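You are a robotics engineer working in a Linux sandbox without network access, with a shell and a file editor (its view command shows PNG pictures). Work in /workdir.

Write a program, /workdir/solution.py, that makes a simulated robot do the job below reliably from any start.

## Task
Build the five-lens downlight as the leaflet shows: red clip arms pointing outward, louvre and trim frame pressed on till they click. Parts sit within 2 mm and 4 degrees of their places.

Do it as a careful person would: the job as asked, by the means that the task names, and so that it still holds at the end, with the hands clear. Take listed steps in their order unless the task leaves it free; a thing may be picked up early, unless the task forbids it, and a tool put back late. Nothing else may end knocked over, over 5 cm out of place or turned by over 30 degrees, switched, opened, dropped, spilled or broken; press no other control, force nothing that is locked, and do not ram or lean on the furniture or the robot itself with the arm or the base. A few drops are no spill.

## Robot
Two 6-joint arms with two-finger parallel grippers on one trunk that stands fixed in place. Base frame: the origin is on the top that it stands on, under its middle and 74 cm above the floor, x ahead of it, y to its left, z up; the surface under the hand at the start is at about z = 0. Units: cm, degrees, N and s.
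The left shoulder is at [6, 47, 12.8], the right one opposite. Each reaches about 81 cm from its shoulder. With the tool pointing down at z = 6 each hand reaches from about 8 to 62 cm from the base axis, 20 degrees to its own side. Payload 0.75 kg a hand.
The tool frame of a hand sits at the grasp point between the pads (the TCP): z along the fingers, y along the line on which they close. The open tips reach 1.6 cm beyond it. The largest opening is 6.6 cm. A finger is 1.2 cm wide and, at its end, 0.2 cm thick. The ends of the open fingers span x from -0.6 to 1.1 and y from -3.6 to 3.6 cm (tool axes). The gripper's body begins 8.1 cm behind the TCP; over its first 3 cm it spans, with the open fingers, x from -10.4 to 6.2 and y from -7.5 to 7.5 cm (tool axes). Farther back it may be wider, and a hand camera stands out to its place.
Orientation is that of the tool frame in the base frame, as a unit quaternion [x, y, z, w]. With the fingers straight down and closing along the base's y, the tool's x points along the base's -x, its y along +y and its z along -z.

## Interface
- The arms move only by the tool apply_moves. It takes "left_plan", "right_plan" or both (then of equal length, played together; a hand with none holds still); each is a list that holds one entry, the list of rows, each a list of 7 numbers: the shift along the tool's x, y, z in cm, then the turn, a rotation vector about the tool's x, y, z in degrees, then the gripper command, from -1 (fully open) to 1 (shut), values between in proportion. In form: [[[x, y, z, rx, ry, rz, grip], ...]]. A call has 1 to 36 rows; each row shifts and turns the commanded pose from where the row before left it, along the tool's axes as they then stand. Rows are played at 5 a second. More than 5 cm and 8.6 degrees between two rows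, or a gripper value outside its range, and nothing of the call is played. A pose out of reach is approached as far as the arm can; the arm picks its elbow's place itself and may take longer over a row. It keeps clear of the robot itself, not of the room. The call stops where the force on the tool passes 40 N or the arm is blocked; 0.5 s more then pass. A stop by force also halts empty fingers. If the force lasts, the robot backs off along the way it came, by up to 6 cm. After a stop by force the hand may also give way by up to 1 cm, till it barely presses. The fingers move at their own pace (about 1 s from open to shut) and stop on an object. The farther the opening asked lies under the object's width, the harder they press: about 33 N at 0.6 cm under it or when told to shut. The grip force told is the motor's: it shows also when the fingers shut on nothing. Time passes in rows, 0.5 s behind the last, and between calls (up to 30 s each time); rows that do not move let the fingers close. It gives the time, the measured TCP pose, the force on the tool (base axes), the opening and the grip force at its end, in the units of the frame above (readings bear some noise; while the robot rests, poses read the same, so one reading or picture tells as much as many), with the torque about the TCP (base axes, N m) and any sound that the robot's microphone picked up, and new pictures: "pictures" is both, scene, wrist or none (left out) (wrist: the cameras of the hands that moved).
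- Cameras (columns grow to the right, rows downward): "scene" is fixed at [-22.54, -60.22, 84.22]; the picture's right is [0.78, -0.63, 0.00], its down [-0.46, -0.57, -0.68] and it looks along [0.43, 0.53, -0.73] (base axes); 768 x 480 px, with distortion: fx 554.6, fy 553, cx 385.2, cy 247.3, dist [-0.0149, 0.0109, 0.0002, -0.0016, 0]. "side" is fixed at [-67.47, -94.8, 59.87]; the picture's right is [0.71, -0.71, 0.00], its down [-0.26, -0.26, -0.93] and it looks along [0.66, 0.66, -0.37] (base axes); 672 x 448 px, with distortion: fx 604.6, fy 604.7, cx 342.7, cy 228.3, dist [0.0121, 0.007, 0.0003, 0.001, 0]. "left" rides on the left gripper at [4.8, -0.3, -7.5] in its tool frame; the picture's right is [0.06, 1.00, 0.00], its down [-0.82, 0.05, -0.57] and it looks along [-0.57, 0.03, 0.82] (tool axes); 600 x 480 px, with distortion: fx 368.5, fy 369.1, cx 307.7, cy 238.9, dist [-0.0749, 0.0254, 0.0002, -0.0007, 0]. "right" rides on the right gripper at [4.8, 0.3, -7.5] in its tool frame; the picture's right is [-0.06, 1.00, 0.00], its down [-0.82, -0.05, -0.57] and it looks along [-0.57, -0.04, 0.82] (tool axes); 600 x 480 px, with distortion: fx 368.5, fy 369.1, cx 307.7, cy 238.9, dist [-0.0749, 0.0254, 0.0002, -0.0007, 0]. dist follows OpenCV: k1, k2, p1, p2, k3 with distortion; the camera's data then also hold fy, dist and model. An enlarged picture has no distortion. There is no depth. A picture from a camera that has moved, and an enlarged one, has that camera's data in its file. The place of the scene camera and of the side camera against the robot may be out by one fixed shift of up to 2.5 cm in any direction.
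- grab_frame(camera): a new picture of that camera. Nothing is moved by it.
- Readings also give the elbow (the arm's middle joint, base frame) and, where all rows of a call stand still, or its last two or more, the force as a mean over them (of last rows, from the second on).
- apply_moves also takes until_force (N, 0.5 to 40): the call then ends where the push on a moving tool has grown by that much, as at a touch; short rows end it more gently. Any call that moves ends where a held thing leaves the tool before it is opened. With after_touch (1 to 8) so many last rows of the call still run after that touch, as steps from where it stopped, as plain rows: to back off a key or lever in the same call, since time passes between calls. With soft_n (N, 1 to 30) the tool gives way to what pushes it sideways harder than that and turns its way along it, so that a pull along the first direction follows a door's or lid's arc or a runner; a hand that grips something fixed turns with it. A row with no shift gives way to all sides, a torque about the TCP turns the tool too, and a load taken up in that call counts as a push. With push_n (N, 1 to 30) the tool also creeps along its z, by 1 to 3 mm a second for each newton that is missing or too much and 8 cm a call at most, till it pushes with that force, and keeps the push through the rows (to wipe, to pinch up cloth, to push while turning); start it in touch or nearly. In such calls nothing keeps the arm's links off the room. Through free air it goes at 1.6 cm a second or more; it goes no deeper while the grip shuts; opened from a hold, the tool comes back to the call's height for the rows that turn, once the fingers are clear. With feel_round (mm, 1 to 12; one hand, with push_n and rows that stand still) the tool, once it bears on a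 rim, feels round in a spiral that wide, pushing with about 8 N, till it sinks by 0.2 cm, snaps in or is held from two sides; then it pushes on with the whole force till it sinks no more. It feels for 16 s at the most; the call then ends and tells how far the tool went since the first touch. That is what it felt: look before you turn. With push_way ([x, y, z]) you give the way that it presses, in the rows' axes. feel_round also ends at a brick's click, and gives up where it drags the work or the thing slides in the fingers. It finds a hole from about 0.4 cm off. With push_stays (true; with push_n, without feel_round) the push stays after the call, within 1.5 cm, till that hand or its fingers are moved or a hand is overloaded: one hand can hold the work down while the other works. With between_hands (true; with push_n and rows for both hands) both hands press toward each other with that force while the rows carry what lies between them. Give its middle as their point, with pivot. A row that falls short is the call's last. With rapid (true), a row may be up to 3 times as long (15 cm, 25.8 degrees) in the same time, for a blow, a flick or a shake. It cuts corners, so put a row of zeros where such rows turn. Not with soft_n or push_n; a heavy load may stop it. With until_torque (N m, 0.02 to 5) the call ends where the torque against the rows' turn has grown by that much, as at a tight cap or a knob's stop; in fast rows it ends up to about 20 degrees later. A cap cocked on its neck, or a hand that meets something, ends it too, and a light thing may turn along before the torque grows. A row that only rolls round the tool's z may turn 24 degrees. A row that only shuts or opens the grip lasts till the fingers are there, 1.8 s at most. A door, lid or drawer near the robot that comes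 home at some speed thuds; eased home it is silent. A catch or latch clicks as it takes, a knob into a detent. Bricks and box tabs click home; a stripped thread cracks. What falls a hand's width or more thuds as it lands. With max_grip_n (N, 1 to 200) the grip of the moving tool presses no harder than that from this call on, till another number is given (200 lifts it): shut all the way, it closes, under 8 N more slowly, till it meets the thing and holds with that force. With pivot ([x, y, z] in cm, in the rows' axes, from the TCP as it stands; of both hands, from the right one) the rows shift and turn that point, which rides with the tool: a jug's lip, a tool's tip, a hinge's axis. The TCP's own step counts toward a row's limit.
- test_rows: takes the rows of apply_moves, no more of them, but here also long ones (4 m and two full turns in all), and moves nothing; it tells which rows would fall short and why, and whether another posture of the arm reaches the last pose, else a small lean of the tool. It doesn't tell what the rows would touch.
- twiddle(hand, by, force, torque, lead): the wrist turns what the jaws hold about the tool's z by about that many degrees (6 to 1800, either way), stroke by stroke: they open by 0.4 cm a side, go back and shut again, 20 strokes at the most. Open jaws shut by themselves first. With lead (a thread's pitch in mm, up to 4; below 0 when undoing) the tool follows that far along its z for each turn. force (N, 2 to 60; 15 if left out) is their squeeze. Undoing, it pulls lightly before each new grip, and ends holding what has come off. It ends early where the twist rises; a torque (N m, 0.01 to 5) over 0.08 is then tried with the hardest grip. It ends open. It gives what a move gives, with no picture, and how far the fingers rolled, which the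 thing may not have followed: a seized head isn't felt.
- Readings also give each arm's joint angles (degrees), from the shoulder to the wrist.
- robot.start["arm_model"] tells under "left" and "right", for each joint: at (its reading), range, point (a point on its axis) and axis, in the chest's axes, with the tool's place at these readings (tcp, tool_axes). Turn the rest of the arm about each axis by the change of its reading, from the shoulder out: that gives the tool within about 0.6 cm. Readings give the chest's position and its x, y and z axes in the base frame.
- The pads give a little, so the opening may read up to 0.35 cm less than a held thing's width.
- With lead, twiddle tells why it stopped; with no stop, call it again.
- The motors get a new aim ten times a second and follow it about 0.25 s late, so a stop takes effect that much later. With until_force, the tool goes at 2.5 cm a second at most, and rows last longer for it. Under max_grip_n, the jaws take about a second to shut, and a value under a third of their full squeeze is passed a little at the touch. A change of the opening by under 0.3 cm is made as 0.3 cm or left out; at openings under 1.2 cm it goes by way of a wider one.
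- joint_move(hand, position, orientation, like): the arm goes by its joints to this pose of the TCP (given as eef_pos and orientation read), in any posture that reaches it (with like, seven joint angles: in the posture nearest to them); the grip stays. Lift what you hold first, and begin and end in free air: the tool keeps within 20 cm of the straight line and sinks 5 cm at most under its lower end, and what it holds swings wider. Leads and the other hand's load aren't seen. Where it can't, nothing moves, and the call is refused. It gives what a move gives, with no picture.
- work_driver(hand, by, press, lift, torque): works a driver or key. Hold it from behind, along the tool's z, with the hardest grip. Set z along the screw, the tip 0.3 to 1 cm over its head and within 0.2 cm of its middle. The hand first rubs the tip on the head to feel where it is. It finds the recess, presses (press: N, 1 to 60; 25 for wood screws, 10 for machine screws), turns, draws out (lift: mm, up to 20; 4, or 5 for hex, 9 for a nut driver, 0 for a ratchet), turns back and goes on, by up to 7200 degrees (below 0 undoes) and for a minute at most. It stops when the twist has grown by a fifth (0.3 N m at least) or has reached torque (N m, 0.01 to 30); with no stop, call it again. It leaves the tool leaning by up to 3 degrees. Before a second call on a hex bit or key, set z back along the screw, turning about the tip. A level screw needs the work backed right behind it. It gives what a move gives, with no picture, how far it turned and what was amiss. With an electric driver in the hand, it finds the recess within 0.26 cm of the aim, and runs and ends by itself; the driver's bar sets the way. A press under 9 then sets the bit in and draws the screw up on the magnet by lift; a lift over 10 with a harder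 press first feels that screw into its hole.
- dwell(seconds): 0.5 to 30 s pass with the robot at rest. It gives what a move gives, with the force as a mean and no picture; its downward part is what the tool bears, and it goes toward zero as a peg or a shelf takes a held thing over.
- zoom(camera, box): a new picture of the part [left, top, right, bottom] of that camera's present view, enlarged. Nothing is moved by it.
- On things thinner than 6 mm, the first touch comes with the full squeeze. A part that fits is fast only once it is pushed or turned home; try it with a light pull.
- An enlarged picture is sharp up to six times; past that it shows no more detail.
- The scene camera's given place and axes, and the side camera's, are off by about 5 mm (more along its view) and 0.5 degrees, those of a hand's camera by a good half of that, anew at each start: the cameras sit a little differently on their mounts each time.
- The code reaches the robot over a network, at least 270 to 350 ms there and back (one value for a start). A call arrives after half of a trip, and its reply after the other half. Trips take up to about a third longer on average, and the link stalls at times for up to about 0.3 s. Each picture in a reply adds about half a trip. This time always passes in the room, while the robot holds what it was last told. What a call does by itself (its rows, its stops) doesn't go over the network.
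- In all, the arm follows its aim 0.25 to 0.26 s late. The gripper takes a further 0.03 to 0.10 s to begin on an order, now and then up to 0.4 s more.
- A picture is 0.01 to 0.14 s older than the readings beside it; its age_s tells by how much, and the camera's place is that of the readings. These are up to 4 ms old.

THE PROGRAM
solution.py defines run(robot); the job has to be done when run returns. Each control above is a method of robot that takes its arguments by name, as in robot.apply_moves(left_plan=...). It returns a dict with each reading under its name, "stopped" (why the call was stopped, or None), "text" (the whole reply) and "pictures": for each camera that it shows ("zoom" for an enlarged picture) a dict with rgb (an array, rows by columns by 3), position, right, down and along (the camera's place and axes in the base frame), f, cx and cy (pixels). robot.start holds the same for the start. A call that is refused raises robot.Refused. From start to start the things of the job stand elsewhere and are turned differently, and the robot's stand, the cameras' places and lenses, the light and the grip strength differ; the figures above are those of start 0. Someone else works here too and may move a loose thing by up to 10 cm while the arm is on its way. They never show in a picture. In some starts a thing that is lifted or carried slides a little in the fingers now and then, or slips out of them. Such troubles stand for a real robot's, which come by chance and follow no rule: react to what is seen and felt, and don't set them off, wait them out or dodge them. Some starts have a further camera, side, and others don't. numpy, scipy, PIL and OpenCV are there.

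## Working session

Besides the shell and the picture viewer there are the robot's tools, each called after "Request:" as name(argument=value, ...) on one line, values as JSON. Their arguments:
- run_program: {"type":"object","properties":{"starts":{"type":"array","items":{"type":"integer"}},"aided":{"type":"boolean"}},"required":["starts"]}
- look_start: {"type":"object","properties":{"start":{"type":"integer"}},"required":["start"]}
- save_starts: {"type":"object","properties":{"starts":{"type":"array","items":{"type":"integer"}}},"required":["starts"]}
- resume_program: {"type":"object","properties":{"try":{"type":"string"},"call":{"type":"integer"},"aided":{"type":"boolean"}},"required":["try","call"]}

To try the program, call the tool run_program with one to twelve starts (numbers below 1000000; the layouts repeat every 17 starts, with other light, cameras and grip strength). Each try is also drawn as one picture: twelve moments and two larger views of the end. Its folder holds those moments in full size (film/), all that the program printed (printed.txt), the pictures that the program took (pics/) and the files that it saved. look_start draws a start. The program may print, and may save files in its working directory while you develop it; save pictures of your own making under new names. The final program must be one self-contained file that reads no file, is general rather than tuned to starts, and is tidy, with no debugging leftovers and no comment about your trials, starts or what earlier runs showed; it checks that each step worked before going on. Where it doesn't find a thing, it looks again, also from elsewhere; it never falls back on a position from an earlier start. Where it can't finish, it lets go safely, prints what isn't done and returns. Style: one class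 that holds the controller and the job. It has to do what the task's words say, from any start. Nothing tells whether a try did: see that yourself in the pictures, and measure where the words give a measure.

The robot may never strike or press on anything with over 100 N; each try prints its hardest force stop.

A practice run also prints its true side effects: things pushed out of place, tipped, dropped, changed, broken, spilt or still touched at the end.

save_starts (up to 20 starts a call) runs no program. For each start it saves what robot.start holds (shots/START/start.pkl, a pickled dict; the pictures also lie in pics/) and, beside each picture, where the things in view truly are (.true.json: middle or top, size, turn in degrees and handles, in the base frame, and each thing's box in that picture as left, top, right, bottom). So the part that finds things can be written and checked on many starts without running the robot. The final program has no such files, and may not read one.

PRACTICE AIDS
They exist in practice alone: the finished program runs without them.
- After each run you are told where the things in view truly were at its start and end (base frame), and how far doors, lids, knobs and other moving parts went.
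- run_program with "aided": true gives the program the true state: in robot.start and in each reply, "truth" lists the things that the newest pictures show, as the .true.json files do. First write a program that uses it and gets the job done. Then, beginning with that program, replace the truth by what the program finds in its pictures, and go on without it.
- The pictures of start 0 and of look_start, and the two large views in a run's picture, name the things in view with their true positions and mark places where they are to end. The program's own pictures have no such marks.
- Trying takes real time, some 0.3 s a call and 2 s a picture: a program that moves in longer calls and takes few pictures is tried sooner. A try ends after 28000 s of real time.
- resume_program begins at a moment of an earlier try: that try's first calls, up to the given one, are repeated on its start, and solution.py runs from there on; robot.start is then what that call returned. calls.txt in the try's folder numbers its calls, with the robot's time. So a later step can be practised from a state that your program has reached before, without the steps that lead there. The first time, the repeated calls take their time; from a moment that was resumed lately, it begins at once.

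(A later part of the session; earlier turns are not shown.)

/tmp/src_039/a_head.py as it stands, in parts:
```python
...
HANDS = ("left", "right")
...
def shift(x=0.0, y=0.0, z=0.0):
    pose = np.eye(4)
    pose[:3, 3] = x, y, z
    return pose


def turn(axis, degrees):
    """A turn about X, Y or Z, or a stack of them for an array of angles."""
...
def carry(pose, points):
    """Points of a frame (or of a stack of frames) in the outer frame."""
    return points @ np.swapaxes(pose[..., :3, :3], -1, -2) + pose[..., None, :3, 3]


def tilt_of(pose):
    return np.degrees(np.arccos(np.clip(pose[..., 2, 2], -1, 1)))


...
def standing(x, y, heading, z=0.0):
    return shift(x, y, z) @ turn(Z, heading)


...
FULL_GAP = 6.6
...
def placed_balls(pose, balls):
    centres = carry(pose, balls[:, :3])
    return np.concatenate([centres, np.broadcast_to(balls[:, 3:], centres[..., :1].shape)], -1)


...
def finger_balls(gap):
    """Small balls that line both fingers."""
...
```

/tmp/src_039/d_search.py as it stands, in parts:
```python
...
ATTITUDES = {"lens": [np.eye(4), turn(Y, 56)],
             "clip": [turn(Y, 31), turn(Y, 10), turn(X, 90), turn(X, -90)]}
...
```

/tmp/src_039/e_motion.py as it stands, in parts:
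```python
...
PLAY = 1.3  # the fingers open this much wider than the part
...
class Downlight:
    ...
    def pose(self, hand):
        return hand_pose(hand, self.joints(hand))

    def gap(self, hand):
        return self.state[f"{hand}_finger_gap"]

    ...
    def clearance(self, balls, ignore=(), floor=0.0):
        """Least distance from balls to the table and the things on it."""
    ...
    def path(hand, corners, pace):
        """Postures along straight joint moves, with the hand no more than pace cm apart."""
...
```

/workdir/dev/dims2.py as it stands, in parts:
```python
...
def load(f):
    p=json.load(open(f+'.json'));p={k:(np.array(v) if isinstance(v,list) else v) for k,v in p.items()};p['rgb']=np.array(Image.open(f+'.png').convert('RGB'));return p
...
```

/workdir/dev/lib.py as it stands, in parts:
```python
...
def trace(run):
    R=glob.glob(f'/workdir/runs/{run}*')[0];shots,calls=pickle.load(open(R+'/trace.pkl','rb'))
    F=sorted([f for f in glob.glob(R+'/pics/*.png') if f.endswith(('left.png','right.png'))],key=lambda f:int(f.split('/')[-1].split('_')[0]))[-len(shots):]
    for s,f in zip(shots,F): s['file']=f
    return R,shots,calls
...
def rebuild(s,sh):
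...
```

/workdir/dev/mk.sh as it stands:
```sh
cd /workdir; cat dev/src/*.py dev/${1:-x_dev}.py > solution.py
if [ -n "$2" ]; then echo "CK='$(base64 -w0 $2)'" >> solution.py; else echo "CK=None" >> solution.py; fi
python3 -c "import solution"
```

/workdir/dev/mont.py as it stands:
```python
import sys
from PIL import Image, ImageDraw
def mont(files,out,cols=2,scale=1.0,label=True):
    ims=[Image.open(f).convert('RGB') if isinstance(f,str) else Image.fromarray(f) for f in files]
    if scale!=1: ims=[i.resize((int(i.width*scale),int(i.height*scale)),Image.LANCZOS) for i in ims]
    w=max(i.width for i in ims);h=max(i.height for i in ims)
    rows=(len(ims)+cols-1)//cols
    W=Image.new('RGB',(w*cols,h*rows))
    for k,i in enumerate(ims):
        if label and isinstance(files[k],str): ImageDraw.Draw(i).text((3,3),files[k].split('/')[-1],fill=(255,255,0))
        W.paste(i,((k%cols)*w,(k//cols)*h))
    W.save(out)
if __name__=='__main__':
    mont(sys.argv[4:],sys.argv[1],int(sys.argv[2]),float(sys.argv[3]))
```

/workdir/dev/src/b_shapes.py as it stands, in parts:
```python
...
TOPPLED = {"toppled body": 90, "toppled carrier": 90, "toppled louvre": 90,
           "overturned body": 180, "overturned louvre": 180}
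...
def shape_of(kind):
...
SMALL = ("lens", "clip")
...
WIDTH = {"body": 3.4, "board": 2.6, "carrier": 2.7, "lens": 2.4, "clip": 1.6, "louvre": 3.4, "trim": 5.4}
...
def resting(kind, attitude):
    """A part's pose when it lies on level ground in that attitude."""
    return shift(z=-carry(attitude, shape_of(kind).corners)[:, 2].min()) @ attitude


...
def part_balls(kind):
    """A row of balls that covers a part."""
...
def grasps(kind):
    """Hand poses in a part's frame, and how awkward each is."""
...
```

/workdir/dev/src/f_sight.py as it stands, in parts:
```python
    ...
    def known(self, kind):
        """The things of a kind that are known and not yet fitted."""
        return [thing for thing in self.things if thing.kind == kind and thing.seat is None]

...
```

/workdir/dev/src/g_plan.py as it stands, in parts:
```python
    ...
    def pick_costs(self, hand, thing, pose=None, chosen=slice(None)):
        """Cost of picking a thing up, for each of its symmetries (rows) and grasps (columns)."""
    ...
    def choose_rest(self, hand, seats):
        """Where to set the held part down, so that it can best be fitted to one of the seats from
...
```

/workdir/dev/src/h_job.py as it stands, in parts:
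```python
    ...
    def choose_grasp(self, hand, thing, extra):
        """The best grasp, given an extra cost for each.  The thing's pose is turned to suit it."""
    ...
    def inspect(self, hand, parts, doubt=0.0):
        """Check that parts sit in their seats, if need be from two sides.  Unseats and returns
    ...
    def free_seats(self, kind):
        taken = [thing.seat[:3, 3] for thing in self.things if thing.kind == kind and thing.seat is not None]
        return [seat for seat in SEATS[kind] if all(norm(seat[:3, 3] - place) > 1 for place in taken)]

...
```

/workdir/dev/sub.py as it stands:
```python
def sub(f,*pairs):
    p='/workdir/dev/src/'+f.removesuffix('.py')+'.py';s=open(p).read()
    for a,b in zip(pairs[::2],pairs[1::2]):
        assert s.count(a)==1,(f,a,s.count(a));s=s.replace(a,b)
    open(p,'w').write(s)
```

```bash
cd /workdir; cat > /tmp/e.py <<'E'
import sys;sys.path.insert(0,'dev')
from sub import sub
sub('b_shapes','''def floor_under(kind, pose):''','''def on_side(kind, pose):
    """Whether this is a clip that lies on its side.  It is then gripped from end to end."""
    return kind == "clip" and abs(pose[2, Y]) > 0.7


def width_of(kind, pose):
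    return 4.65 if on_side(kind, pose) else WIDTH[kind]


def floor_under(kind, pose):''',
'''    return np.array(poses), np.array(costs)
''','''    for flip, lean in product((90, -90), (-65, -55, -45, 45, 55, 65)) if kind == "clip" else ():
        poses.append(turn(Y, -34) @ shift(1.0, 0, -1.3) @ turn(Z, flip) @ turn(Y, lean) @ shift(z=-depth))
        costs.append(abs(lean - 45) / 15)
    return np.array(poses), np.array(costs)
''')
sub('g_plan','''        cost = np.where(roll < 0.56, awkward + 60 * np.maximum(roll - 0.15, 0), np.inf)
''','''        endwise = np.abs(choices[:, Y, Y]) < 0.5
        cost = np.where((roll < 0.56) & (endwise == on_side(kind, pose)),
                        awkward + 60 * np.maximum(roll - 0.15, 0), np.inf)
''','finger_balls(WIDTH[kind] + spare)','finger_balls(width_of(kind, pose) + spare)')
sub('h_job','''        self.opening[hand] = min(WIDTH[thing.kind] + PLAY, FULL_GAP)
''','','''            grasp = self.choose_grasp(hand, thing, extra)
''','''            grasp = self.choose_grasp(hand, thing, extra)
            self.opening[hand] = min(width_of(thing.kind, thing.pose) + PLAY, FULL_GAP)
''','''        excess = self.gap(hand) - WIDTH[kind] + 0.1
        if excess < 0.2:
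''','''        excess = self.gap(hand) - width_of(kind, thing.pose) + 0.1
        if excess < 0.2 and not on_side(kind, thing.pose):
''')
E
python3 /tmp/e.py; sed -i 's/^    if .HOOK. in globals(): HOOK(d)/    if "HOOK" in globals(): HOOK(d)/' dev/x_dev.py; sh dev/mk.sh x_dev runs/039_start96/ck_718.pkl; cat > /tmp/q.py <<'E'
exec(open('dev/lib.py').read())
R,S,C=trace('039_start96')
sh=[s for s in S if s['n']==721][0]
d=rebuild(96,sh)
for t in d.known('clip'):
    print(t.pose[:3,3],on_side('clip',t.pose),[d.pick_costs(h,t)[0,-12:] for h in HANDS])
g=grasps('clip')[0][-1];print(np.ptp(carry(inv(g),shape_of('clip').corners)[:,1]),carry(inv(g),shape_of('clip').corners)[:,1].max())
E
python3 /tmp/q.py; python3 - <<'E'
import pickle
c=pickle.load(open('/workdir/runs/039_start96/ck_718.pkl','rb'));print([(t['kind'],t['pose'][:3,3].round(1),t['seat'] is not None) for t in c['things']])
E
```

```text
[25.8   1.94  1.02] True [array([inf, inf, inf, inf, inf, inf, inf, inf, inf, inf, inf, inf]), array([  inf,   inf,   inf,   inf,   inf,   inf, 11.13,   inf,   inf,   inf,   inf,   inf])]
4.658806703088009 2.3260413412003333
[('leaflet', array([49.6, -2.7,  0. ]), False), ('louvre', array([ 27.4, -19.4,  -0. ]), False), ('kit', array([31.7, 24.1, -0. ]), False), ('body', array([35.2,  7.5,  0.1]), False), ('carrier', array([35.2,  7.5,  2. ]), True), ('board', array([35.2,  7.5,  1.9]), True), ('lens', array([35.2,  7.5,  2.4]), True), ('lens', array([32.6,  8.1,  2.4]), True), ('lens', array([30. ,  8.7,  2.4]), True), ('trim', array([ 55.2, -40.7,  -1.3]), False), ('lens', array([37.9,  6.9,  2.4]), True), ('lens', array([40.5,  6.3,  2.4]), True), ('clip', array([25.8,  1.9,  1. ]), False), ('clip', array([27.5,  9.3,  2.7]), True)]
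```

```bash
cd /workdir; cat > /tmp/e.py <<'E'
import sys;sys.path.insert(0,'dev')
from sub import sub
sub('b_shapes','(-65, -55, -45, 45, 55, 65)','(-60, -50, -40, 45, 55, 65, 74)','abs(lean - 45) / 15','abs(lean - 55) / 20')
sub('g_plan','''        usual = ATTITUDES[kind][0] if kind in SMALL else turn(X, -60 * (kind in TOPPLED))
''','''        tipped = 20 * np.sign(part.pose[2, Y]) if on_side(kind, part.pose) else -60 * (kind in TOPPLED)
        usual = turn(X, tipped) @ (ATTITUDES[kind][0] if kind in SMALL else np.eye(4))
''')
E
python3 /tmp/e.py; sh dev/mk.sh x_dev runs/039_start96/ck_718.pkl; cat > /tmp/q.py <<'E'
exec(open('dev/lib.py').read())
R,S,C=trace('039_start96')
sh=[s for s in S if s['n']==721][0]
d=rebuild(96,sh)
t=d.known('clip')[0]
print(t.pose[:3,3],on_side('clip',t.pose),[d.pick_costs(h,t)[0,-14:] for h in HANDS])
rng=np.random.default_rng(0);ok=[]
for k in range(60):
    t.pose=standing(rng.uniform(15,42),rng.uniform(-10,5),rng.uniform(0,360))@resting('clip',turn(X,rng.choice([90,-90])))
    if d.clearance(placed_balls(t.pose,part_balls('clip')),[t],floor=-9)<1: continue
    c={h:d.pick_costs(h,t)[0] for h in HANDS};h=min(c,key=lambda h:c[h].min())
    if c[h].min()==np.inf: ok.append(0);continue
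    ok.append(1)
    if len(ok)<14:
        t.in_hand=inv(grasps('clip')[0][c[h].argmin()]);d.held[h]=t;r=d.choose_rest(h,d.free_seats('clip'));d.held[h]=None
        print(h,round(c[h].min(),1),c[h].argmin()-len(c[h])+14,r[:3,3],r[2,:3],tilt_of(r@inv(t.in_hand)))
print(np.mean(ok),len(ok))
E
python3 /tmp/q.py
```

```text
[25.8   1.94  1.02] True [array([ inf,  inf,  inf,  inf,  inf,  inf, 3.83,  inf,  inf,  inf,  inf,  inf,  inf,  inf]), array([ inf,  inf,  inf,  inf,  inf,  inf, 2.61,  inf,  inf,  inf,  inf,  inf,  inf,  inf])]
right 2.2 6 [28.    0.    1.62] [-0.48  0.34  0.81] 54.025135510688315
right 2.2 6 [28.    0.    1.62] [-0.48  0.34  0.81] 54.025135510688315
right 2.2 6 [28.    0.    1.62] [-0.48  0.34  0.81] 54.025135510688315
left 3.8 13 [28.    3.    1.62] [-0.48 -0.34  0.81] 54.025135510688315
left 2.4 6 [28.    0.    1.62] [-0.48  0.34  0.81] 54.025135510688315
right 2.7 13 [28.    0.    1.62] [-0.48 -0.34  0.81] 54.025135510688315
right 2.3 6 [28.    0.    1.62] [-0.48  0.34  0.81] 54.025135510688315
0.8490566037735849 53
```

Request:
resume_program(try="039_start96", call=718, aided=true)

```text
start 96: the program ran to its end; ended at 1854 s after 327 calls; force stops 0; side effects: none; picture: runs/040_start96/film.png
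truly, at the start (base frame, cm): narrow downlight body middle [35.2, 7.4, 1.4], turned 168.0 degrees; wide led board middle [31.5, 24.2, 1.7], turned -90.0 degrees; lens carrier middle [10.1, -27.0, 0.7], turned -152.0 degrees; cone lens middle [20.5, 13.7, 0.8], turned -98.0 degrees; cone lens middle [39.4, 38.5, 0.8], turned -83.0 degrees; cone lens middle [17.2, 1.5, 0.8], turned -49.0 degrees; cone lens middle [18.7, 27.9, 0.8], turned 95.0 degrees; cone lens middle [30.7, -7.4, 0.8], turned -96.0 degrees; spring clip middle [26.2, -0.8, 0.3], turned -28.0 degrees; spring clip middle [45.8, 26.2, 0.3], turned -13.0 degrees; glare louvre middle [27.3, -19.5, 1.3], turned 153.0 degrees; trim frame middle [53.3, -37.9, 0.6], turned 84.0 degrees; kitting board middle [31.5, 24.2, 1.0], turned -90.0 degrees; leaflet middle [58.0, -1.4, 13.3], turned -83.0 degrees
truly, at the end (base frame, cm): narrow downlight body middle [34.7, 8.0, 1.4], turned 168.0 degrees; wide led board middle [34.6, 8.1, 2.0], turned 167.0 degrees; lens carrier middle [34.7, 8.0, 2.7], turned 167.0 degrees; cone lens middle [32.1, 8.6, 3.1], turned -148.0 degrees; cone lens middle [29.5, 9.2, 3.1], turned -76.0 degrees; cone lens middle [34.7, 8.0, 3.1], turned 83.0 degrees; cone lens middle [40.0, 6.9, 3.1], turned -147.0 degrees; cone lens middle [37.3, 7.4, 3.1], turned 164.0 degrees; spring clip middle [43.9, 6.0, 2.0], turned -12.0 degrees; spring clip middle [25.5, 10.1, 2.0], turned 168.0 degrees; glare louvre middle [34.7, 8.0, 4.1], turned 167.0 degrees; trim frame middle [34.7, 8.0, 5.1], turned -12.0 degrees; kitting board middle [31.5, 24.2, 1.0], turned -90.0 degrees
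Setback: the clip is not where it was.
The downlight is built.
```

```bash
cd /workdir; head -50 runs/040_start96/log.txt | cut -c1-140; cat > dev/x_perch.py <<'E'
E
cat dev/x_dev.py > dev/x_perch.py; cat >> dev/x_perch.py <<'E'
def HOOK(d):
    ns=d.next_step
    def first():
        d.next_step=ns
        d.inspect('right',[t for t in d.things if t.kind=='carrier'])
    d.next_step=first
E
sh dev/mk.sh x_perch runs/039_start102/ck_431.pkl
```

```text
0 1283s == add clip
0 1283s fetch clip right 42.6 [25.8   1.94  1.02]
5 1296s   track clip 0.42 [ 1.1  -0.32  0.05 -0.24 -0.42 -0.16]
5 1296s SETBACK the clip is not where it was
6 1299s == add clip
11 1312s fetch clip left 41.3 [25.71  0.9   0.73]
14 1321s   track clip 0.66 [-0.05 -0.06 -0.04 -0.29 -1.57 -1.88]
15 1321s grasp [  1.63   0.43  -0.62  74.04  31.3  -53.79]
18 1327s   track clip 0.64 [ 0.03 -0.   -0.02  2.59 -0.49  1.38]
22 1333s   track clip 0.52 [ 0.03 -0.25 -0.05  0.4  -0.46  0.48]
30 1344s     refit 0.6 [ 0.1  -0.01  0.    0.7   0.22 -1.69]
30 1344s   hold 0.39 0.6 [ 0.1  -0.01  0.    0.7   0.22 -1.69]
30 1344s in hand [  1.57   0.66  -0.53  72.72  31.48 -53.04] 4.55
34 1358s     refit 0.5 [-0.05  0.2   0.08 -0.83  0.96  0.5 ]
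34 1358s   hold 0.43 0.43 [ 0.  0. -0.  0. -0. -0.]
44 1376s fetch clip left 15.7 [18.98  3.11  2.1 ]
51 1388s grasp [ 0.12  0.   -0.45  0.    0.    0.  ]
54 1395s   track clip 0.79 [ 0.   -0.04  0.05 -1.14  0.93 -0.33]
58 1400s   track clip 0.73 [-0.04 -0.04 -0.02 -0.04  0.    0.03]
66 1411s     refit 0.67 [-0.13  0.   -0.   -0.38  2.2  -2.86]
66 1411s   hold 0.09 0.67 [-0.13  0.   -0.   -0.38  2.2  -2.86]
66 1411s in hand [ 0.56  0.03 -0.66  0.39 -2.59  2.85] 1.48
69 1418s     refit 0.71 [ 0.02 -0.    0.   -0.02  0.02  0.1 ]
69 1418s   hold 0.7 0.7 [ 0.01  0.   -0.   -0.    0.01  0.01]
80 1437s fetch clip left 2.3 [28.07 -0.02  1.48]
84 1440s grasp [ 0.12  0.   -0.45  0.    0.    0.  ]
89 1450s   track clip 0.77 [ 0.01 -0.02  0.05  0.26 -0.99  0.26]
91 1453s   track clip 0.75 [-0.01  0.03  0.05 -0.2   0.26 -0.06]
98 1463s     refit 0.67 [-0.09  0.    0.01  0.78  3.45  0.02]
98 1463s   hold 0.45 0.67 [-0.09  0.    0.01  0.78  3.45  0.02]
98 1463s in hand [ 0.13 -0.01 -0.49 -0.78 -3.54 -0.02] 1.48
101 1471s     refit 0.55 [ 0.03 -0.01  0.05  0.11 -0.55  0.19]
101 1471s   hold 0.52 0.52 [ 0.   -0.01  0.    0.01  0.   -0.02]
101 1471s   track body 0.69 [ 0.1   0.11 -0.14  0.16 -0.76  0.25]
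103 1475s     refit 0.63 [-0.02  0.02  0.07  0.76  1.62 -0.26]
103 1475s   hold 0.53 0.53 [ 0.    0.    0.    0.   -0.   -0.01]
103 1475s   track body 0.79 [-0.14  0.06  0.04  0.87  0.79 -0.47]
105 1479s     refit 0.63 [ 0.01  0.01  0.03  0.67 -0.   -0.17]
105 1479s   hold 0.61 0.61 [ 0.    0.    0.    0.    0.   -0.01]
105 1479s   track body 0.69 [ 0.02  0.01  0.03 -1.47  0.08  0.39]
105 1479s two sides [ 0.02  0.01  0.03 -1.47  0.08  0.39]
116 1494s     refit 0.64 [ 0.05 -0.01 -0.11 -0.03 -4.13  0.44]
116 1494s   hold 0.51 0.51 [ 0.    0.    0.   -0.01 -0.01  0.02]
116 1494s entry [-0.01 -0.08 -1.72  0.46  0.48 -0.04]
125 1506s     refit 0.58 [ 0.03 -0.    0.05  0.09 -1.22  0.18]
125 1506s   hold 0.49 0.49 [ 0.    0.    0.   -0.   -0.01  0.01]
125 1506s lowered [-0.09  0.07  0.09 -0.12 -0.44 -0.04]
131 1519s inspect 0.62
131 1519s judge lens 0.74 1.0 [-0.01  0.02 -0.03 -0.13  0.    0.  ]
131 1519s    wedged 0.28
```

Request:
resume_program(try="039_start102", call=431, aided=true)

```text
start 102: the program ran to its end; ended at 1939 s after 669 calls; force stops 1, the hardest at 48 N; side effects: none; picture: runs/041_start102/film.png
truly, at the start (base frame, cm): narrow downlight body middle [19.3, -1.9, 1.4], turned -176.0 degrees; wide led board middle [21.5, 24.2, 1.7], turned -90.0 degrees; lens carrier middle [-2.5, -23.9, 0.7], turned 152.0 degrees; cone lens middle [33.3, 24.7, 0.8], turned -153.0 degrees; cone lens middle [7.9, 21.8, 0.8], turned -21.0 degrees; cone lens middle [14.9, 16.2, 1.4], turned 179.0 degrees; cone lens middle [9.2, 16.6, 0.8], turned -97.0 degrees; cone lens middle [35.4, -5.0, 0.8], turned -3.0 degrees; spring clip middle [31.1, 44.5, 0.3], turned 49.0 degrees; spring clip middle [30.6, 14.2, 1.1], turned 173.0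 degrees; glare louvre middle [9.2, -9.7, 1.3], turned -2.0 degrees; trim frame middle [25.9, -16.0, 0.6], turned -78.0 degrees; kitting board middle [21.5, 24.2, 1.0], turned -90.0 degrees
truly, at the end (base frame, cm): narrow downlight body middle [28.0, 2.3, 1.4], turned 31.0 degrees; wide led board middle [27.9, 2.3, 2.0], turned 31.0 degrees; lens carrier middle [28.0, 2.3, 2.7], turned -149.0 degrees; cone lens middle [30.2, 3.7, 3.1], turned -102.0 degrees; cone lens middle [23.4, -0.5, 3.1], turned 19.0 degrees; cone lens middle [28.0, 2.3, 3.1], turned -86.0 degrees; cone lens middle [32.6, 5.0, 3.1], turned 129.0 degrees; cone lens middle [25.7, 0.9, 3.1], turned -36.0 degrees; spring clip middle [19.9, -2.7, 2.0], turned -149.0 degrees; spring clip middle [36.0, 7.2, 2.0], turned 31.0 degrees; glare louvre middle [28.0, 2.3, 4.1], turned 31.0 degrees; trim frame middle [28.0, 2.3, 5.1], turned -149.0 degrees; kitting board middle [21.5, 24.2, 1.0], turned -90.0 degrees
Setback: the clip is not seen in the fingers.
Setback: the clip is not where it was.
The downlight is built.
```

```bash
cd /workdir && ls dev/src && wc -l dev/src/*.py && sh dev/mk.sh && head -c 600 solution.py && grep -n "HOOK" solution.py | head
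```

```text
a_head.py
b_shapes.py
c_vision.py
d_search.py
e_motion.py
f_sight.py
g_plan.py
h_job.py
   173 dev/src/a_head.py
   287 dev/src/b_shapes.py
   195 dev/src/c_vision.py
   201 dev/src/d_search.py
   291 dev/src/e_motion.py
   329 dev/src/f_sight.py
   146 dev/src/g_plan.py
   540 dev/src/h_job.py
  2162 total
"""Assemble the five-lens downlight with two arms and their hand cameras.

Lengths are in cm, angles in degrees, and poses are 4 x 4 matrices in the base
frame.  A hand's pose is that of its pinch frame: the origin lies between the
very ends of the fingers, z points up to the wrist and x towards the camera.
A part's frame has x along its length and z up, as it stands in the product.
"""
import re
from contextlib import suppress
from dataclasses import dataclass
from functools import lru_cache
from itertools import product
from types import SimpleNamespace

import cv2
import numpy as np
from nu2211:    if "HOOK" in globals(): HOOK(d)
```

```bash
cd /workdir && cat dev/src/h_job.py
```

```text
    # ---- handling parts

    def choose_grasp(self, hand, thing, extra):
        """The best grasp, given an extra cost for each.  The thing's pose is turned to suit it."""
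        poses = thing.pose @ symmetries(thing.kind)
        choices = grasps(thing.kind)[0]
        swing = np.abs(posture(hand, poses[:, None] @ choices) - self.joints(hand)).max(-1)
        cost = self.pick_costs(hand, thing) + extra + np.nan_to_num(swing) / 60
        if cost.min() == np.inf:
            raise Setback(f"the {thing.kind} cannot be gripped as planned")
        row, column = np.unravel_index(cost.argmin(), cost.shape)
        thing.pose = poses[row]
        return choices[column]

    def balk(self, hand, pose, penalty, spread=25):
        """Make postures within about spread degrees of this pose's less attractive from now on."""
        self.balked.append((hand, posture(hand, pose), penalty, spread))

    def approach(self, hand, thing, extra):
        """Bring the open hand above a thing, look at it, and return the grasp for it."""
        self.make_way_for(hand)
        thing.seen_by = None
        for fold in [1.5] * 15 + [0] * 5:  # the elbow should have room to fold a little further
            grasp = self.choose_grasp(hand, thing, extra)
            self.opening[hand] = min(width_of(thing.kind, thing.pose) + PLAY, FULL_GAP)
            line = thing.pose @ grasp @ np.array([shift(z=z) for z in np.linspace(APPROACH, -0.6, 6)])
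            if thing.seen_by and norm(between(self.pose(hand), line[0]) / [1, 1, 1, 5, 5, 5]) < 3.5:
                down = posture(hand, line)
                if np.isfinite(down).all() and self.passable(hand, [*down, *down[::-1] + fold * np.eye(6)[2]]):
                    return grasp
                self.balk(hand, thing.pose @ grasp, 60, 12)
            elif self.travel(hand, line[0]):
                if thing not in self.take_stock(hand):
                    self.follow(self.view(hand, self.state["pictures"][hand]), thing, 30)
                thing.seen_by = hand
            else:
                self.balk(hand, thing.pose @ grasp, 30)
        raise Setback(f"there is no way to the {thing.kind}")

    def over_carrier(self, pose):
        """How far the fingertips of a hand at this pose are above the top of the lens carrier."""
        tips = box(-0.505, 0.505, -1.3, 1.3, 0, 0)
        return carry(inv(self.body.pose) @ pose, tips)[:, 2].min() - CARRIER_TOP

    def pick(self, hand, thing, extra=0.0):
        """Pick a thing up, steering the fingers round it by the hand's camera."""
        kind, grasp = thing.kind, self.approach(hand, thing, extra)
        self.log("grasp", seen_from(np.eye(4), grasp))
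        astray = kind == "lens" and self.on_body(thing.pose)

        def goal(height=0.0):
            pose = thing.pose @ grasp
            floor = floor_under(kind, thing.pose) - 0.1
            lift = floor - carry(pose, finger_shape(self.opening[hand], 9).corners)[:, 2].min()
            return shift(z=max(lift, astray * (0.35 - self.over_carrier(pose)), 0)) @ pose @ shift(z=height)

        self.balk(hand, goal(), 8)  # taken back once the grasp holds
        for height in (3.0, 0.7):
            self.reach(hand, goal(height), 0.12)
            self.follow(self.look(hand), thing)
        self.settle(hand, goal(0.35), 0.06, 4)
        if self.lower(hand, goal(), 0.15 if astray else 0.3) > 0.45:
            raise Setback(f"the fingers are blocked beside the {kind}")
        self.set_opening(hand, WIDTH[kind] - 1.0)
        thing.in_hand, thing.misses, self.held[hand] = inv(self.pose(hand)) @ thing.pose, 0, thing
        excess = self.gap(hand) - width_of(kind, thing.pose) + 0.1
        if excess < 0.2 and not on_side(kind, thing.pose):
            thing.in_hand = squared(kind, thing.in_hand)
        if not -0.4 < excess < (0.1 if astray else 0.4 + 2 * abs(grasp[2, 1])):
            self.let_go(hand)
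            self.lose(thing)
            raise Setback(f"the fingers missed the {kind}")
        self.glide(hand, shift(z=5) @ self.pose(hand), 1.0)
        self.check_hold(hand, self.grab(hand), margin=0.03)
        self.balked.pop()
        self.last_seen = []

    def lose(self, thing):
        """Strike a thing off the list, and remember where to look for it first."""
        self.mislaid |= self.on_body(thing.pose)
        self.last_seen, thing.seen_by = [thing.pose[:2, 3]], None
        if thing in self.things:
            self.things.remove(thing)

    def let_go(self, hand):
        """Open the fingers a little and lift them clear."""
        part, self.held[hand] = self.held[hand], None
        self.note(part.kind, self.pose(hand) @ part.in_hand, part)
        self.set_opening(hand, max(WIDTH[part.kind], self.gap(hand)) + 0.9)
        if part.kind in TOPPLED:  # it leans on the lower finger, and falls as that is drawn out
            self.glide(hand, self.pose(hand) @ shift(z=4), 0.4)
            self.lose(part)
        self.glide(hand, shift(z=2.5) @ self.pose(hand), 0.6, rest=0)
        self.glide(hand, shift(z=4.5) @ self.pose(hand))

    def lower(self, hand, goal, stride=0.3):
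        """Step down to goal, or until something bears or stops the hand.  Returns the height that is left."""
        owed, free_aim = 0.0, self.aim[hand]
        while owed < 0.6:
            error = between(self.pose(hand), goal)
            height = -error[2]
            if height < 0.06:
                return height
            error[2] = -min(height + 0.03, stride)
            error[3:5] -= np.clip(error[3:5], -0.4, 0.4)
            if not self.nudge(hand, error * np.r_[[owed < 0.2] * 2, 1, [owed < 0.2] * 3]):
                return (self.pose(hand) - goal)[2, 3]
            sunk = height - (self.pose(hand) - goal)[2, 3]
            owed = max(owed - error[2] - 1.3 * sunk, 0.0)
            if self.bearing(hand):
                break
            if sunk > 0.08:
                free_aim = self.aim[hand]
        self.play(hand, [free_aim])
        return (self.pose(hand) - goal)[2, 3]

    def press(self, hand, most, sink):
        """Push straight down, harder and harder up to most newtons, until it clicks or the hand
        has sunk by sink."""
        start, nominal, top = self.aim[hand], self.joints(hand), self.pose(hand)
        give = -np.degrees(np.degrees(jacobian(hand, nominal)[2]) / 100 / STIFFNESS)  # per newton
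        trim, clicks = np.zeros(6), self.clicks
        for force in range(4, most + 1, 2):
            if not self.play(hand, [start + give * force + trim]):
                return
            self.log("press", force, between(top, self.pose(hand)), self.state[f"{hand}_wrist_force"])
            if self.clicks > clicks or (top - self.pose(hand))[2, 3] > sink:
                break
            drift = ((self.pose(hand) - top) @ inv(WRIST_TO_PINCH))[:2, 3]
            trim += posture(hand, shift(*-drift) @ top) - nominal
        self.play(hand, np.linspace(self.aim[hand], start, 4)[1:])

    def press_home(self, part):
        """Press with both fingertips on the rim of a part that lies on its seat."""
        top = symmetries(part.kind) @ shift(z=shape_of(part.kind).high[2])
        touches = (top[:, None] @ turn(Y, [0, 6, -6, 12, -12])).reshape(-1, 4, 4)
        costs = np.array([self.pose_costs(hand, part.pose @ touches, self.assembly()) for hand in HANDS])
        row, column = np.unravel_index(costs.argmin(), costs.shape)
        hand, touch, clicks = HANDS[row], touches[column], self.clicks
        self.see_body(hand)
        self.opening[hand] = PRESSED[part.kind]
        if not self.travel(hand, part.pose @ touch @ shift(z=6)):
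            raise Setback(f"there is no way to the {part.kind}")
        for height in (3.0, 0.6):
            self.note("body", self.track(self.look(hand), self.body, 21))
            self.reach(hand, part.pose @ touch @ shift(z=height), 0.1)
        self.lower(hand, shift(z=-0.5) @ part.pose @ touch)
        self.press(hand, 36, 0.5)
        self.glide(hand, shift(z=5) @ self.pose(hand), 1.0)
        part.fast = self.clicks > clicks
        if self.inspect(hand, [part]) or not part.fast:
            raise Setback(f"the {part.kind} did not click")

    def set_down(self, hand, pose):
        """Stand the held part on the table at pose."""
        part = self.held[hand]
        if not self.travel(hand, shift(z=7) @ pose @ inv(part.in_hand)):
            self.balk(hand, pose @ inv(part.in_hand), 30)
            raise Setback(f"there is no way to set the {part.kind} down")
        self.take_stock(hand)
        self.check_hold(hand, self.state["pictures"][hand], strict=False)
        under = self.known("kit") * int(on_stands(part.kind, pose))
        if self.clearance(placed_balls(pose, part_balls(part.kind)), under, floor=-9) < 0.3:
            raise Setback("something is in the way")
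        goal = pose @ inv(part.in_hand)
        self.reach(hand, shift(z=1.2) @ goal, 0.3)
        self.lower(hand, shift(z=-1.5) @ goal)
        self.let_go(hand)
        part.seen_by = None

    def over_seat(self, hand, seat, height=0.0):
        """The hand's pose when its part is that far above a seat."""
        return self.body.pose @ seat @ shift(z=height) @ inv(self.held[hand].in_hand)

    def line_up(self, hand, seat):
        """Find the body exactly, and bring the held part over a seat.  The part hides its seat,
        so the body is seen from both sides, which also cancels errors in the hand's heading."""
        fits = []
        for pause in pauses(self.held[hand].kind):
            if fits:
                self.reach(hand, self.over_seat(hand, seat @ pause), 0.3)
            elif not self.travel(hand, self.over_seat(hand, seat @ pause)):
                self.balk(hand, self.over_seat(hand, seat, HOVER), 30)
                raise Setback("there is no way to the body")
            picture = self.grab(hand)
            self.check_hold(hand, picture)
            self.body.seen_by = None
            fits.append(self.track(self.view(hand, picture), self.body, steady=True))
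            self.note("body", fits[-1]).seen_by = hand
        self.log("two sides", seen_from(fits[1], fits[2]))
        self.note("body", moved(fits[1], between(fits[1], fits[2]) / 2))
        self.reach(hand, self.over_seat(hand, seat, height=HOVER), 0.2)

    def place(self, hand, seat):
        """Put the held part into a seat, given in the body's frame, and let go of it."""
        part, kind, clicks = self.held[hand], self.held[hand].kind, self.clicks
        self.line_up(hand, seat)
        for _ in range(4):
            self.reach(hand, self.over_seat(hand, seat, height=ENTRY[kind] + 0.38), 0.05, 0.8)
            if not self.check_hold(hand, self.grab(hand)):
                break
        else:
            part.misses += 1
            raise Setback(f"the {kind} keeps sliding in the fingers")
        self.log("entry", between(self.pose(hand), self.over_seat(hand, seat)))
        if kind == "lens":  # it is let go before the fingertips touch the carrier and jolt the others
            goal = self.over_seat(hand, seat, height=max(0.15 - self.over_carrier(self.over_seat(hand, seat)), 0.55))
            if self.lower(hand, shift(z=0.1) @ goal, 0.2) < 0.1:
                self.settle(hand, goal, 0.1, 4)
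        else:
            self.lower(hand, self.over_seat(hand, seat, height=-0.15))
        self.check_hold(hand, self.grab(hand), margin=0.12)
        error = seen_from(self.body.pose @ seat, self.pose(hand) @ part.in_hand)
        self.log("lowered", error)
        highest, farthest = RELEASE[kind]
        if error[2] + 0.12 * abs(error[4]) * (kind not in SMALL) > highest or norm(error[:2]) > farthest:
            self.glide(hand, shift(z=4) @ self.pose(hand), 0.8)
            part.misses += 1
            raise Setback(f"the {kind} did not go in")
        if kind in PRESSED and self.clicks == clicks:
            self.press(hand, 28, 0.25)
        self.let_go(hand)
        part.fast = kind in PRESSED and self.clicks > clicks
        self.set_seat(part, seat)

    # ---- checking

    def set_seat(self, part, seat):
        """Record that a part is in a seat, or with None, that it is not."""
        part.seat = seat
        self.product = assembled([thing for thing in self.things if thing.seat is not None])
        self.note("body", self.body.pose)

    def side_view(self, hand, distance=20, steep=20, anew=False, along=0.0):
        """A view of the body from the side, aimed that far along it; with anew, from somewhere
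        else than last time.  None if the hand cannot get there."""
        target = standing(*self.body.pose[:2, 3], heading_of(self.body.pose), 3.0) @ shift(along)
        return self.look(hand) if self.face(hand, target, distance, steep, across=True, anew=anew) else None

    def see_body(self, hand):
        """Find the body with a hand's camera."""
        for _ in range(3):
            if not self.search(["body"], self.last_seen):
                break
            body, view = self.body, self.side_view(hand, 20 if self.body.seen_by == hand else 26)
            if view is None:
                break
            try:
                self.note("body", self.track(view, body, 15 if body.seen_by == hand else 60))
                body.seen_by = hand
                return
            except Setback:
                if body not in self.take_stock(hand):
                    self.lose(body)
        raise Setback("the body cannot be seen")

    def fit_body(self, view, parts, reach):
        """The best fit of the body while parts that should be in their seats may be askew or missing."""
        guesses = variants(view, self.body.pose, (-2, 0, 2), (-0.03, 0, 0.03))
        rest = assembled([thing for thing in self.things if thing.seat is not None and thing not in parts])
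        fits = [locate(view, self.product, guesses, reach)]
        if parts[0].kind not in SMALL:  # a long part that is askew draws the fit of the whole along
            in_front = [(shape_of(part.kind), fits[0].pose @ part.seat) for part in parts]
            fits.append(locate(view, rest, guesses + [fits[0].pose], reach, in_front))
        if max(found.support for found in fits) < 0.55:
            fits.append(locate(view, rest, guesses, 45))
        return max(fits, key=lambda found: found.support)

    def judge(self, view, part):
        """How much a view speaks for a part being in its seat (above 0) or against it, and the
        best fit of the part otherwise.  None if the view does not show the seat."""
        shape = shape_of(part.kind)
        rest = assembled([thing for thing in self.things if thing.seat is not None and thing is not part])
        others = [(rest, self.body.pose)]
        found = fit(view, shape, part.pose, others, spread=(0.1, 0.5) if part.kind == "lens" else (0.3, 3.0))
        if found.share < 0.4:
            return None
        limits = np.array([0.25, 0.25, 0.45 if part.kind in PRESSED else 0.3, 5, 6, 5])
        error = np.abs(seen_from(part.pose, found.pose) / limits).max()
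        score = min(found.support - 0.48, 0.3 * (1 - error))
        self.log("judge", part.kind, round(found.support, 2), round(found.share, 2), seen_from(part.pose, found.pose))
        if part.kind == "lens":
            strays = [locate(view, shape, part.pose @ guesses, 3, others, keep=4, reaches=(4, 3, 2, 2), spread=(0.15, 4))
                      for guesses in ASTRAY[:1 if score > 0.2 else None]]
            self.log("   wedged", *[round(stray.support, 2) for stray in strays])
            stray = max((stray for stray in strays if abs(seen_from(part.pose, stray.pose)[X]) < PITCH / 2 + 0.05),
                        key=lambda stray: stray.support, default=found)
            score, found = min(score, found.support - stray.support + 0.03), stray
        elif score < 0:
            guesses = [part.pose @ shift(x, 0, z) for x, z in product((-1, 0, 1), (0.4, 1.0))]
            found = max(found, locate(view, shape, guesses, 15, others), key=lambda f: f.support)
        if score < 0.08: self.log("   stray", round(found.support, 2), seen_from(part.pose, found.pose))
        return score, found

    def inspect(self, hand, parts, doubt=0.0):
        """Check that parts sit in their seats, if need be from two sides.  Unseats and returns
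        those that don't."""
        body, verdicts, pending = self.body, {part: [] for part in parts}, parts
        steep = 50 if any(part.kind == "lens" for part in parts) else 20

        def total(part):
            return sum(score + part.fast for score, _ in verdicts[part]) - doubt

        for eye, anew in product((hand, HANDS[hand == "left"]), (False, True)):
            along = 0.6 * np.mean([part.seat[X, 3] for part in pending]) * (anew or eye != hand)
            view = self.side_view(eye, 20, steep, anew, along)
            if view is None:
                continue
            seen = self.fit_body(view, parts, 15 if body.seen_by == eye else 45)
            self.log("inspect", round(seen.support, 2))
            if seen.support < 0.38:
                with suppress(Setback):
                    self.see_body(eye)
                continue
            self.note("body", seen.pose).seen_by = eye
            for part in pending:
                verdict = self.judge(view, part)
                if verdict:
                    verdict[1].pose = inv(body.pose) @ verdict[1].pose
                    verdicts[part].append(verdict)
            pending = [part for part in pending if len(verdicts[part]) < 1 + (total(part) < 0.08)]
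            if not pending:
                break
        wrong = [part for part in parts if total(part) < 0]
        for part in wrong:
            self.set_seat(part, None)
            best = max((found for _, found in verdicts[part]), key=lambda found: found.support, default=None)
            if best and best.support > 0.45 + 1.6 * doubt:
                part.pose = body.pose @ best.pose
            else:
                self.lose(part)
        return wrong

    # ---- the job

    def free_seats(self, kind):
        taken = [thing.seat[:3, 3] for thing in self.things if thing.kind == kind and thing.seat is not None]
        return [seat for seat in SEATS[kind] if all(norm(seat[:3, 3] - place) > 1 for place in taken)]

    def to_do(self):
        return [kind for kind in SEATS for _ in self.free_seats(kind)]

    def seek(self, kind):
        """Search for a part, and stand it up if it has toppled.  Returns whether it was found."""
        for _ in range(4):
            if not self.search([kind], self.last_seen):
                self.fallen.add(kind)
                return False
            if self.known(kind):
                return True
            part = next(thing for thing in self.things if upright(thing.kind) == kind)
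            self.pick(self.best_hand(part), part)
            self.put_away()
        raise Setback(f"the {kind} could not be stood up")

    def set_up_body(self):
        """Leave the body where the arms can work on it, or clear such a place and carry it there.
        Returns whether it was moved."""
        body = self.body
        for _ in range(6):
            if body not in self.held.values():
                self.put_away()
            if not self.seek("body"):
                raise Setback("the body was not found")
            site, blockers = self.choose_site()
            self.log("site", None if site is None else (site[:2, 3], heading_of(site)), [b.kind for b in blockers])
            self.site = body.pose if site is None else site
            if site is None:
                return False
            if not blockers:
                break
            self.pick(self.best_hand(blockers[0]), blockers[0])
        else:
            raise Setback("the place for the body could not be cleared")
        if not self.holder():
            extra = {hand: self.moving_costs(hand, site) for hand in HANDS}
            hand = min(HANDS, key=lambda hand: (self.pick_costs(hand, body) + extra[hand]).min())
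            self.pick(hand, body, extra[hand])
        hand, sites = self.holder(), site @ symmetries("body")
        self.set_down(hand, sites[self.pose_costs(hand, sites @ inv(body.in_hand), self.assembly()).argmin()])
        self.see_body(hand)
        return True

    def check_seats(self, kind, doubt):
        """See whether a part that has gone missing lies in or on a free seat."""
        places, seats = self.last_seen, self.free_seats(kind)
        strays = [Thing(kind, self.body.pose @ seat) for seat in seats]
        for stray, seat in zip(strays, seats):
            self.things.append(stray)
            self.set_seat(stray, seat)
        self.inspect(self.body.seen_by or "left", strays, doubt)
        self.last_seen, self.mislaid = places, False

    def find(self, kind):
        """Make sure that a loose part of this kind is known, unless it has fallen into its seat."""
        if not self.seek("body"):
            raise Setback("the body was not found")
        if self.mislaid and not any(self.on_body(thing.pose) for thing in self.known(kind)):
            self.check_seats(kind, 0.1)
        if self.free_seats(kind) and not self.seek(kind):
            self.check_seats(kind, 0.02)
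            if self.free_seats(kind) and not self.known(kind):
                raise Setback(f"no {kind} was found")

    def fetch(self, kind):
        """Pick up a part of this kind, if possible with a grasp that lets it be fitted, or else
        move the body first."""
        body, options = self.body, []
        fitting = {hand: np.min([self.direct_costs(hand, kind, body.pose @ seat)
                                 for seat in self.free_seats(kind)], 0) for hand in HANDS}
        astray = [thing for thing in self.known(kind) if self.on_body(thing.pose)]
        for hand, thing in product(HANDS, astray or self.known(kind)):
            extra = np.minimum(fitting[hand], 40)
            options.append(((self.pick_costs(hand, thing) + extra).min() - (body.seen_by == hand), hand, thing, extra))
        cost, hand, thing, extra = min(options, key=lambda option: option[0])
        awkward = min(costs.min() for costs in fitting.values()) > HOPELESS or kind == "board" and cost > 39
        if awkward and self.persist(self.set_up_body):
            return
        self.log("fetch", kind, hand, round(cost, 1), thing.pose[:3, 3])
        if cost == np.inf:
            places = [thing.pose[:2, 3] for thing in self.known(kind)]
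            self.search([kind] * (len(places) + 1), places)
            raise Setback(f"the {kind} is out of reach")
        if cost < 39 and body.seen_by != hand:
            self.see_body(hand)
        self.pick(hand, thing, extra)

    def add(self, kind):
        """Fit one part of this kind, by way of the table if it needs a new grasp."""
        for _ in range(5):
            if not self.holder():
                self.find(kind)
                if not self.free_seats(kind):
                    return
                self.fetch(kind)
            if not self.holder():
                continue
            hand, body = self.holder(), self.body
            part, seats = self.held[hand], self.free_seats(kind)
            grasp = inv(part.in_hand)
            self.log("in hand", seen_from(np.eye(4), grasp), self.gap(hand))
            usable = suits(kind, grasp, spare=1.0) and part.misses < 3
            if usable and body.seen_by != hand and min(
                    self.place_costs(hand, kind, body.pose @ seat, grasp[None]).min() for seat in seats) < HOPELESS:
                self.see_body(hand)
            cost = np.array([self.place_costs(hand, kind, body.pose @ seat, grasp[None])[:, 0] for seat in seats])
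            if usable and cost.min() < HOPELESS:
                cost += np.abs(symmetries(kind, True)[:, 0, 1]) * 3
                number, variant = np.unravel_index(cost.argmin(), cost.shape)
                self.place(hand, seats[number] @ symmetries(kind, True)[variant])
                last = kind in SMALL and not self.free_seats(kind)
                due = [thing for thing in self.assembly() if thing is part or last and thing.kind in SMALL]
                if self.inspect(hand, due):
                    raise Setback(f"not everything sits right after fitting the {kind}")
                return
            self.set_down(hand, self.choose_rest(hand, seats))
        raise Setback(f"no grasp of the {kind} lets it be fitted")

    def next_step(self):
        """Do what comes next in the leaflet's order, given what is done."""
        part = self.holder() and self.held[self.holder()]
        loose = [thing for thing in self.assembly() if thing.kind in PRESSED and not thing.fast]
        if part is self.body:
            self.set_up_body()
        elif part and part.kind != self.undone()[0]:
            self.put_away()
        elif loose:
            self.press_home(loose[0])
        else:
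            self.add(self.to_do()[0])

    def undone(self):
        return [thing.kind for thing in self.assembly() if thing.kind in PRESSED and not thing.fast] + self.to_do()

    def recover(self):
        """After a setback, lift the hands clear and forget what they no longer hold."""
        for hand in HANDS:
            part = self.held[hand]
            if self.dropped(hand):
                self.held[hand] = None
                self.lose(part)
                self.fallen.add(upright(part.kind))
                self.last_seen, self.mislaid = [self.pose(hand)[:2, 3]], True
            if self.pose(hand)[2, 3] < 9:
                self.glide(hand, shift(z=10 - self.pose(hand)[2, 3]) @ self.pose(hand), 1.0)

    def look_anew(self):
        """Forget the loose things, in case one of them was mistaken, and look for them again."""
        for thing in self.things:
            thing.evidence = 0.0
        self.things = [thing for thing in self.things if thing.kind not in SEATS or thing.seat is not None
                       or self.carried(thing) or self.on_body(thing.pose)]
        self.balked = []
        self.look_round()

    def persist(self, step, *arguments, tries=9):
        """Carry out a step, and try it again after a setback."""
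        for attempt in range(tries):
            try:
                if attempt in (4, 7):
                    self.look_anew()
                return step(*arguments)
            except Setback as setback:
                print(f"Setback: {setback}.")
                self.recover()
                if attempt == tries - 1:
                    raise

    def put_away(self):
        """Set down whatever is still held, gently, wherever there is room."""
        hand = self.holder()
        if hand:
            self.set_down(hand, self.choose_rest(hand, []))

    def build(self):
        """Do the whole job, and say what is left undone if that proves impossible."""
        with suppress(Setback):
            self.persist(self.survey)
            self.persist(self.search, ["body"] + self.to_do())
            self.persist(self.set_up_body)
            for _ in range(30):
                if self.undone():
                    self.persist(self.next_step)
        with suppress(Setback):
            self.persist(self.put_away, tries=3)
        for hand in HANDS:
            if self.held[hand] and self.park(hand):
                with suppress(Setback):
                    self.lower(hand, shift(z=-self.pose(hand)[2, 3]) @ self.pose(hand), 0.5)
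                self.let_go(hand)
            self.park(hand)
        print("Not done: " + ", ".join(self.undone()) if self.undone() else "The downlight is built.")

    def log(self, *words):
        pass


def run(robot):
    Downlight(robot).build()
```

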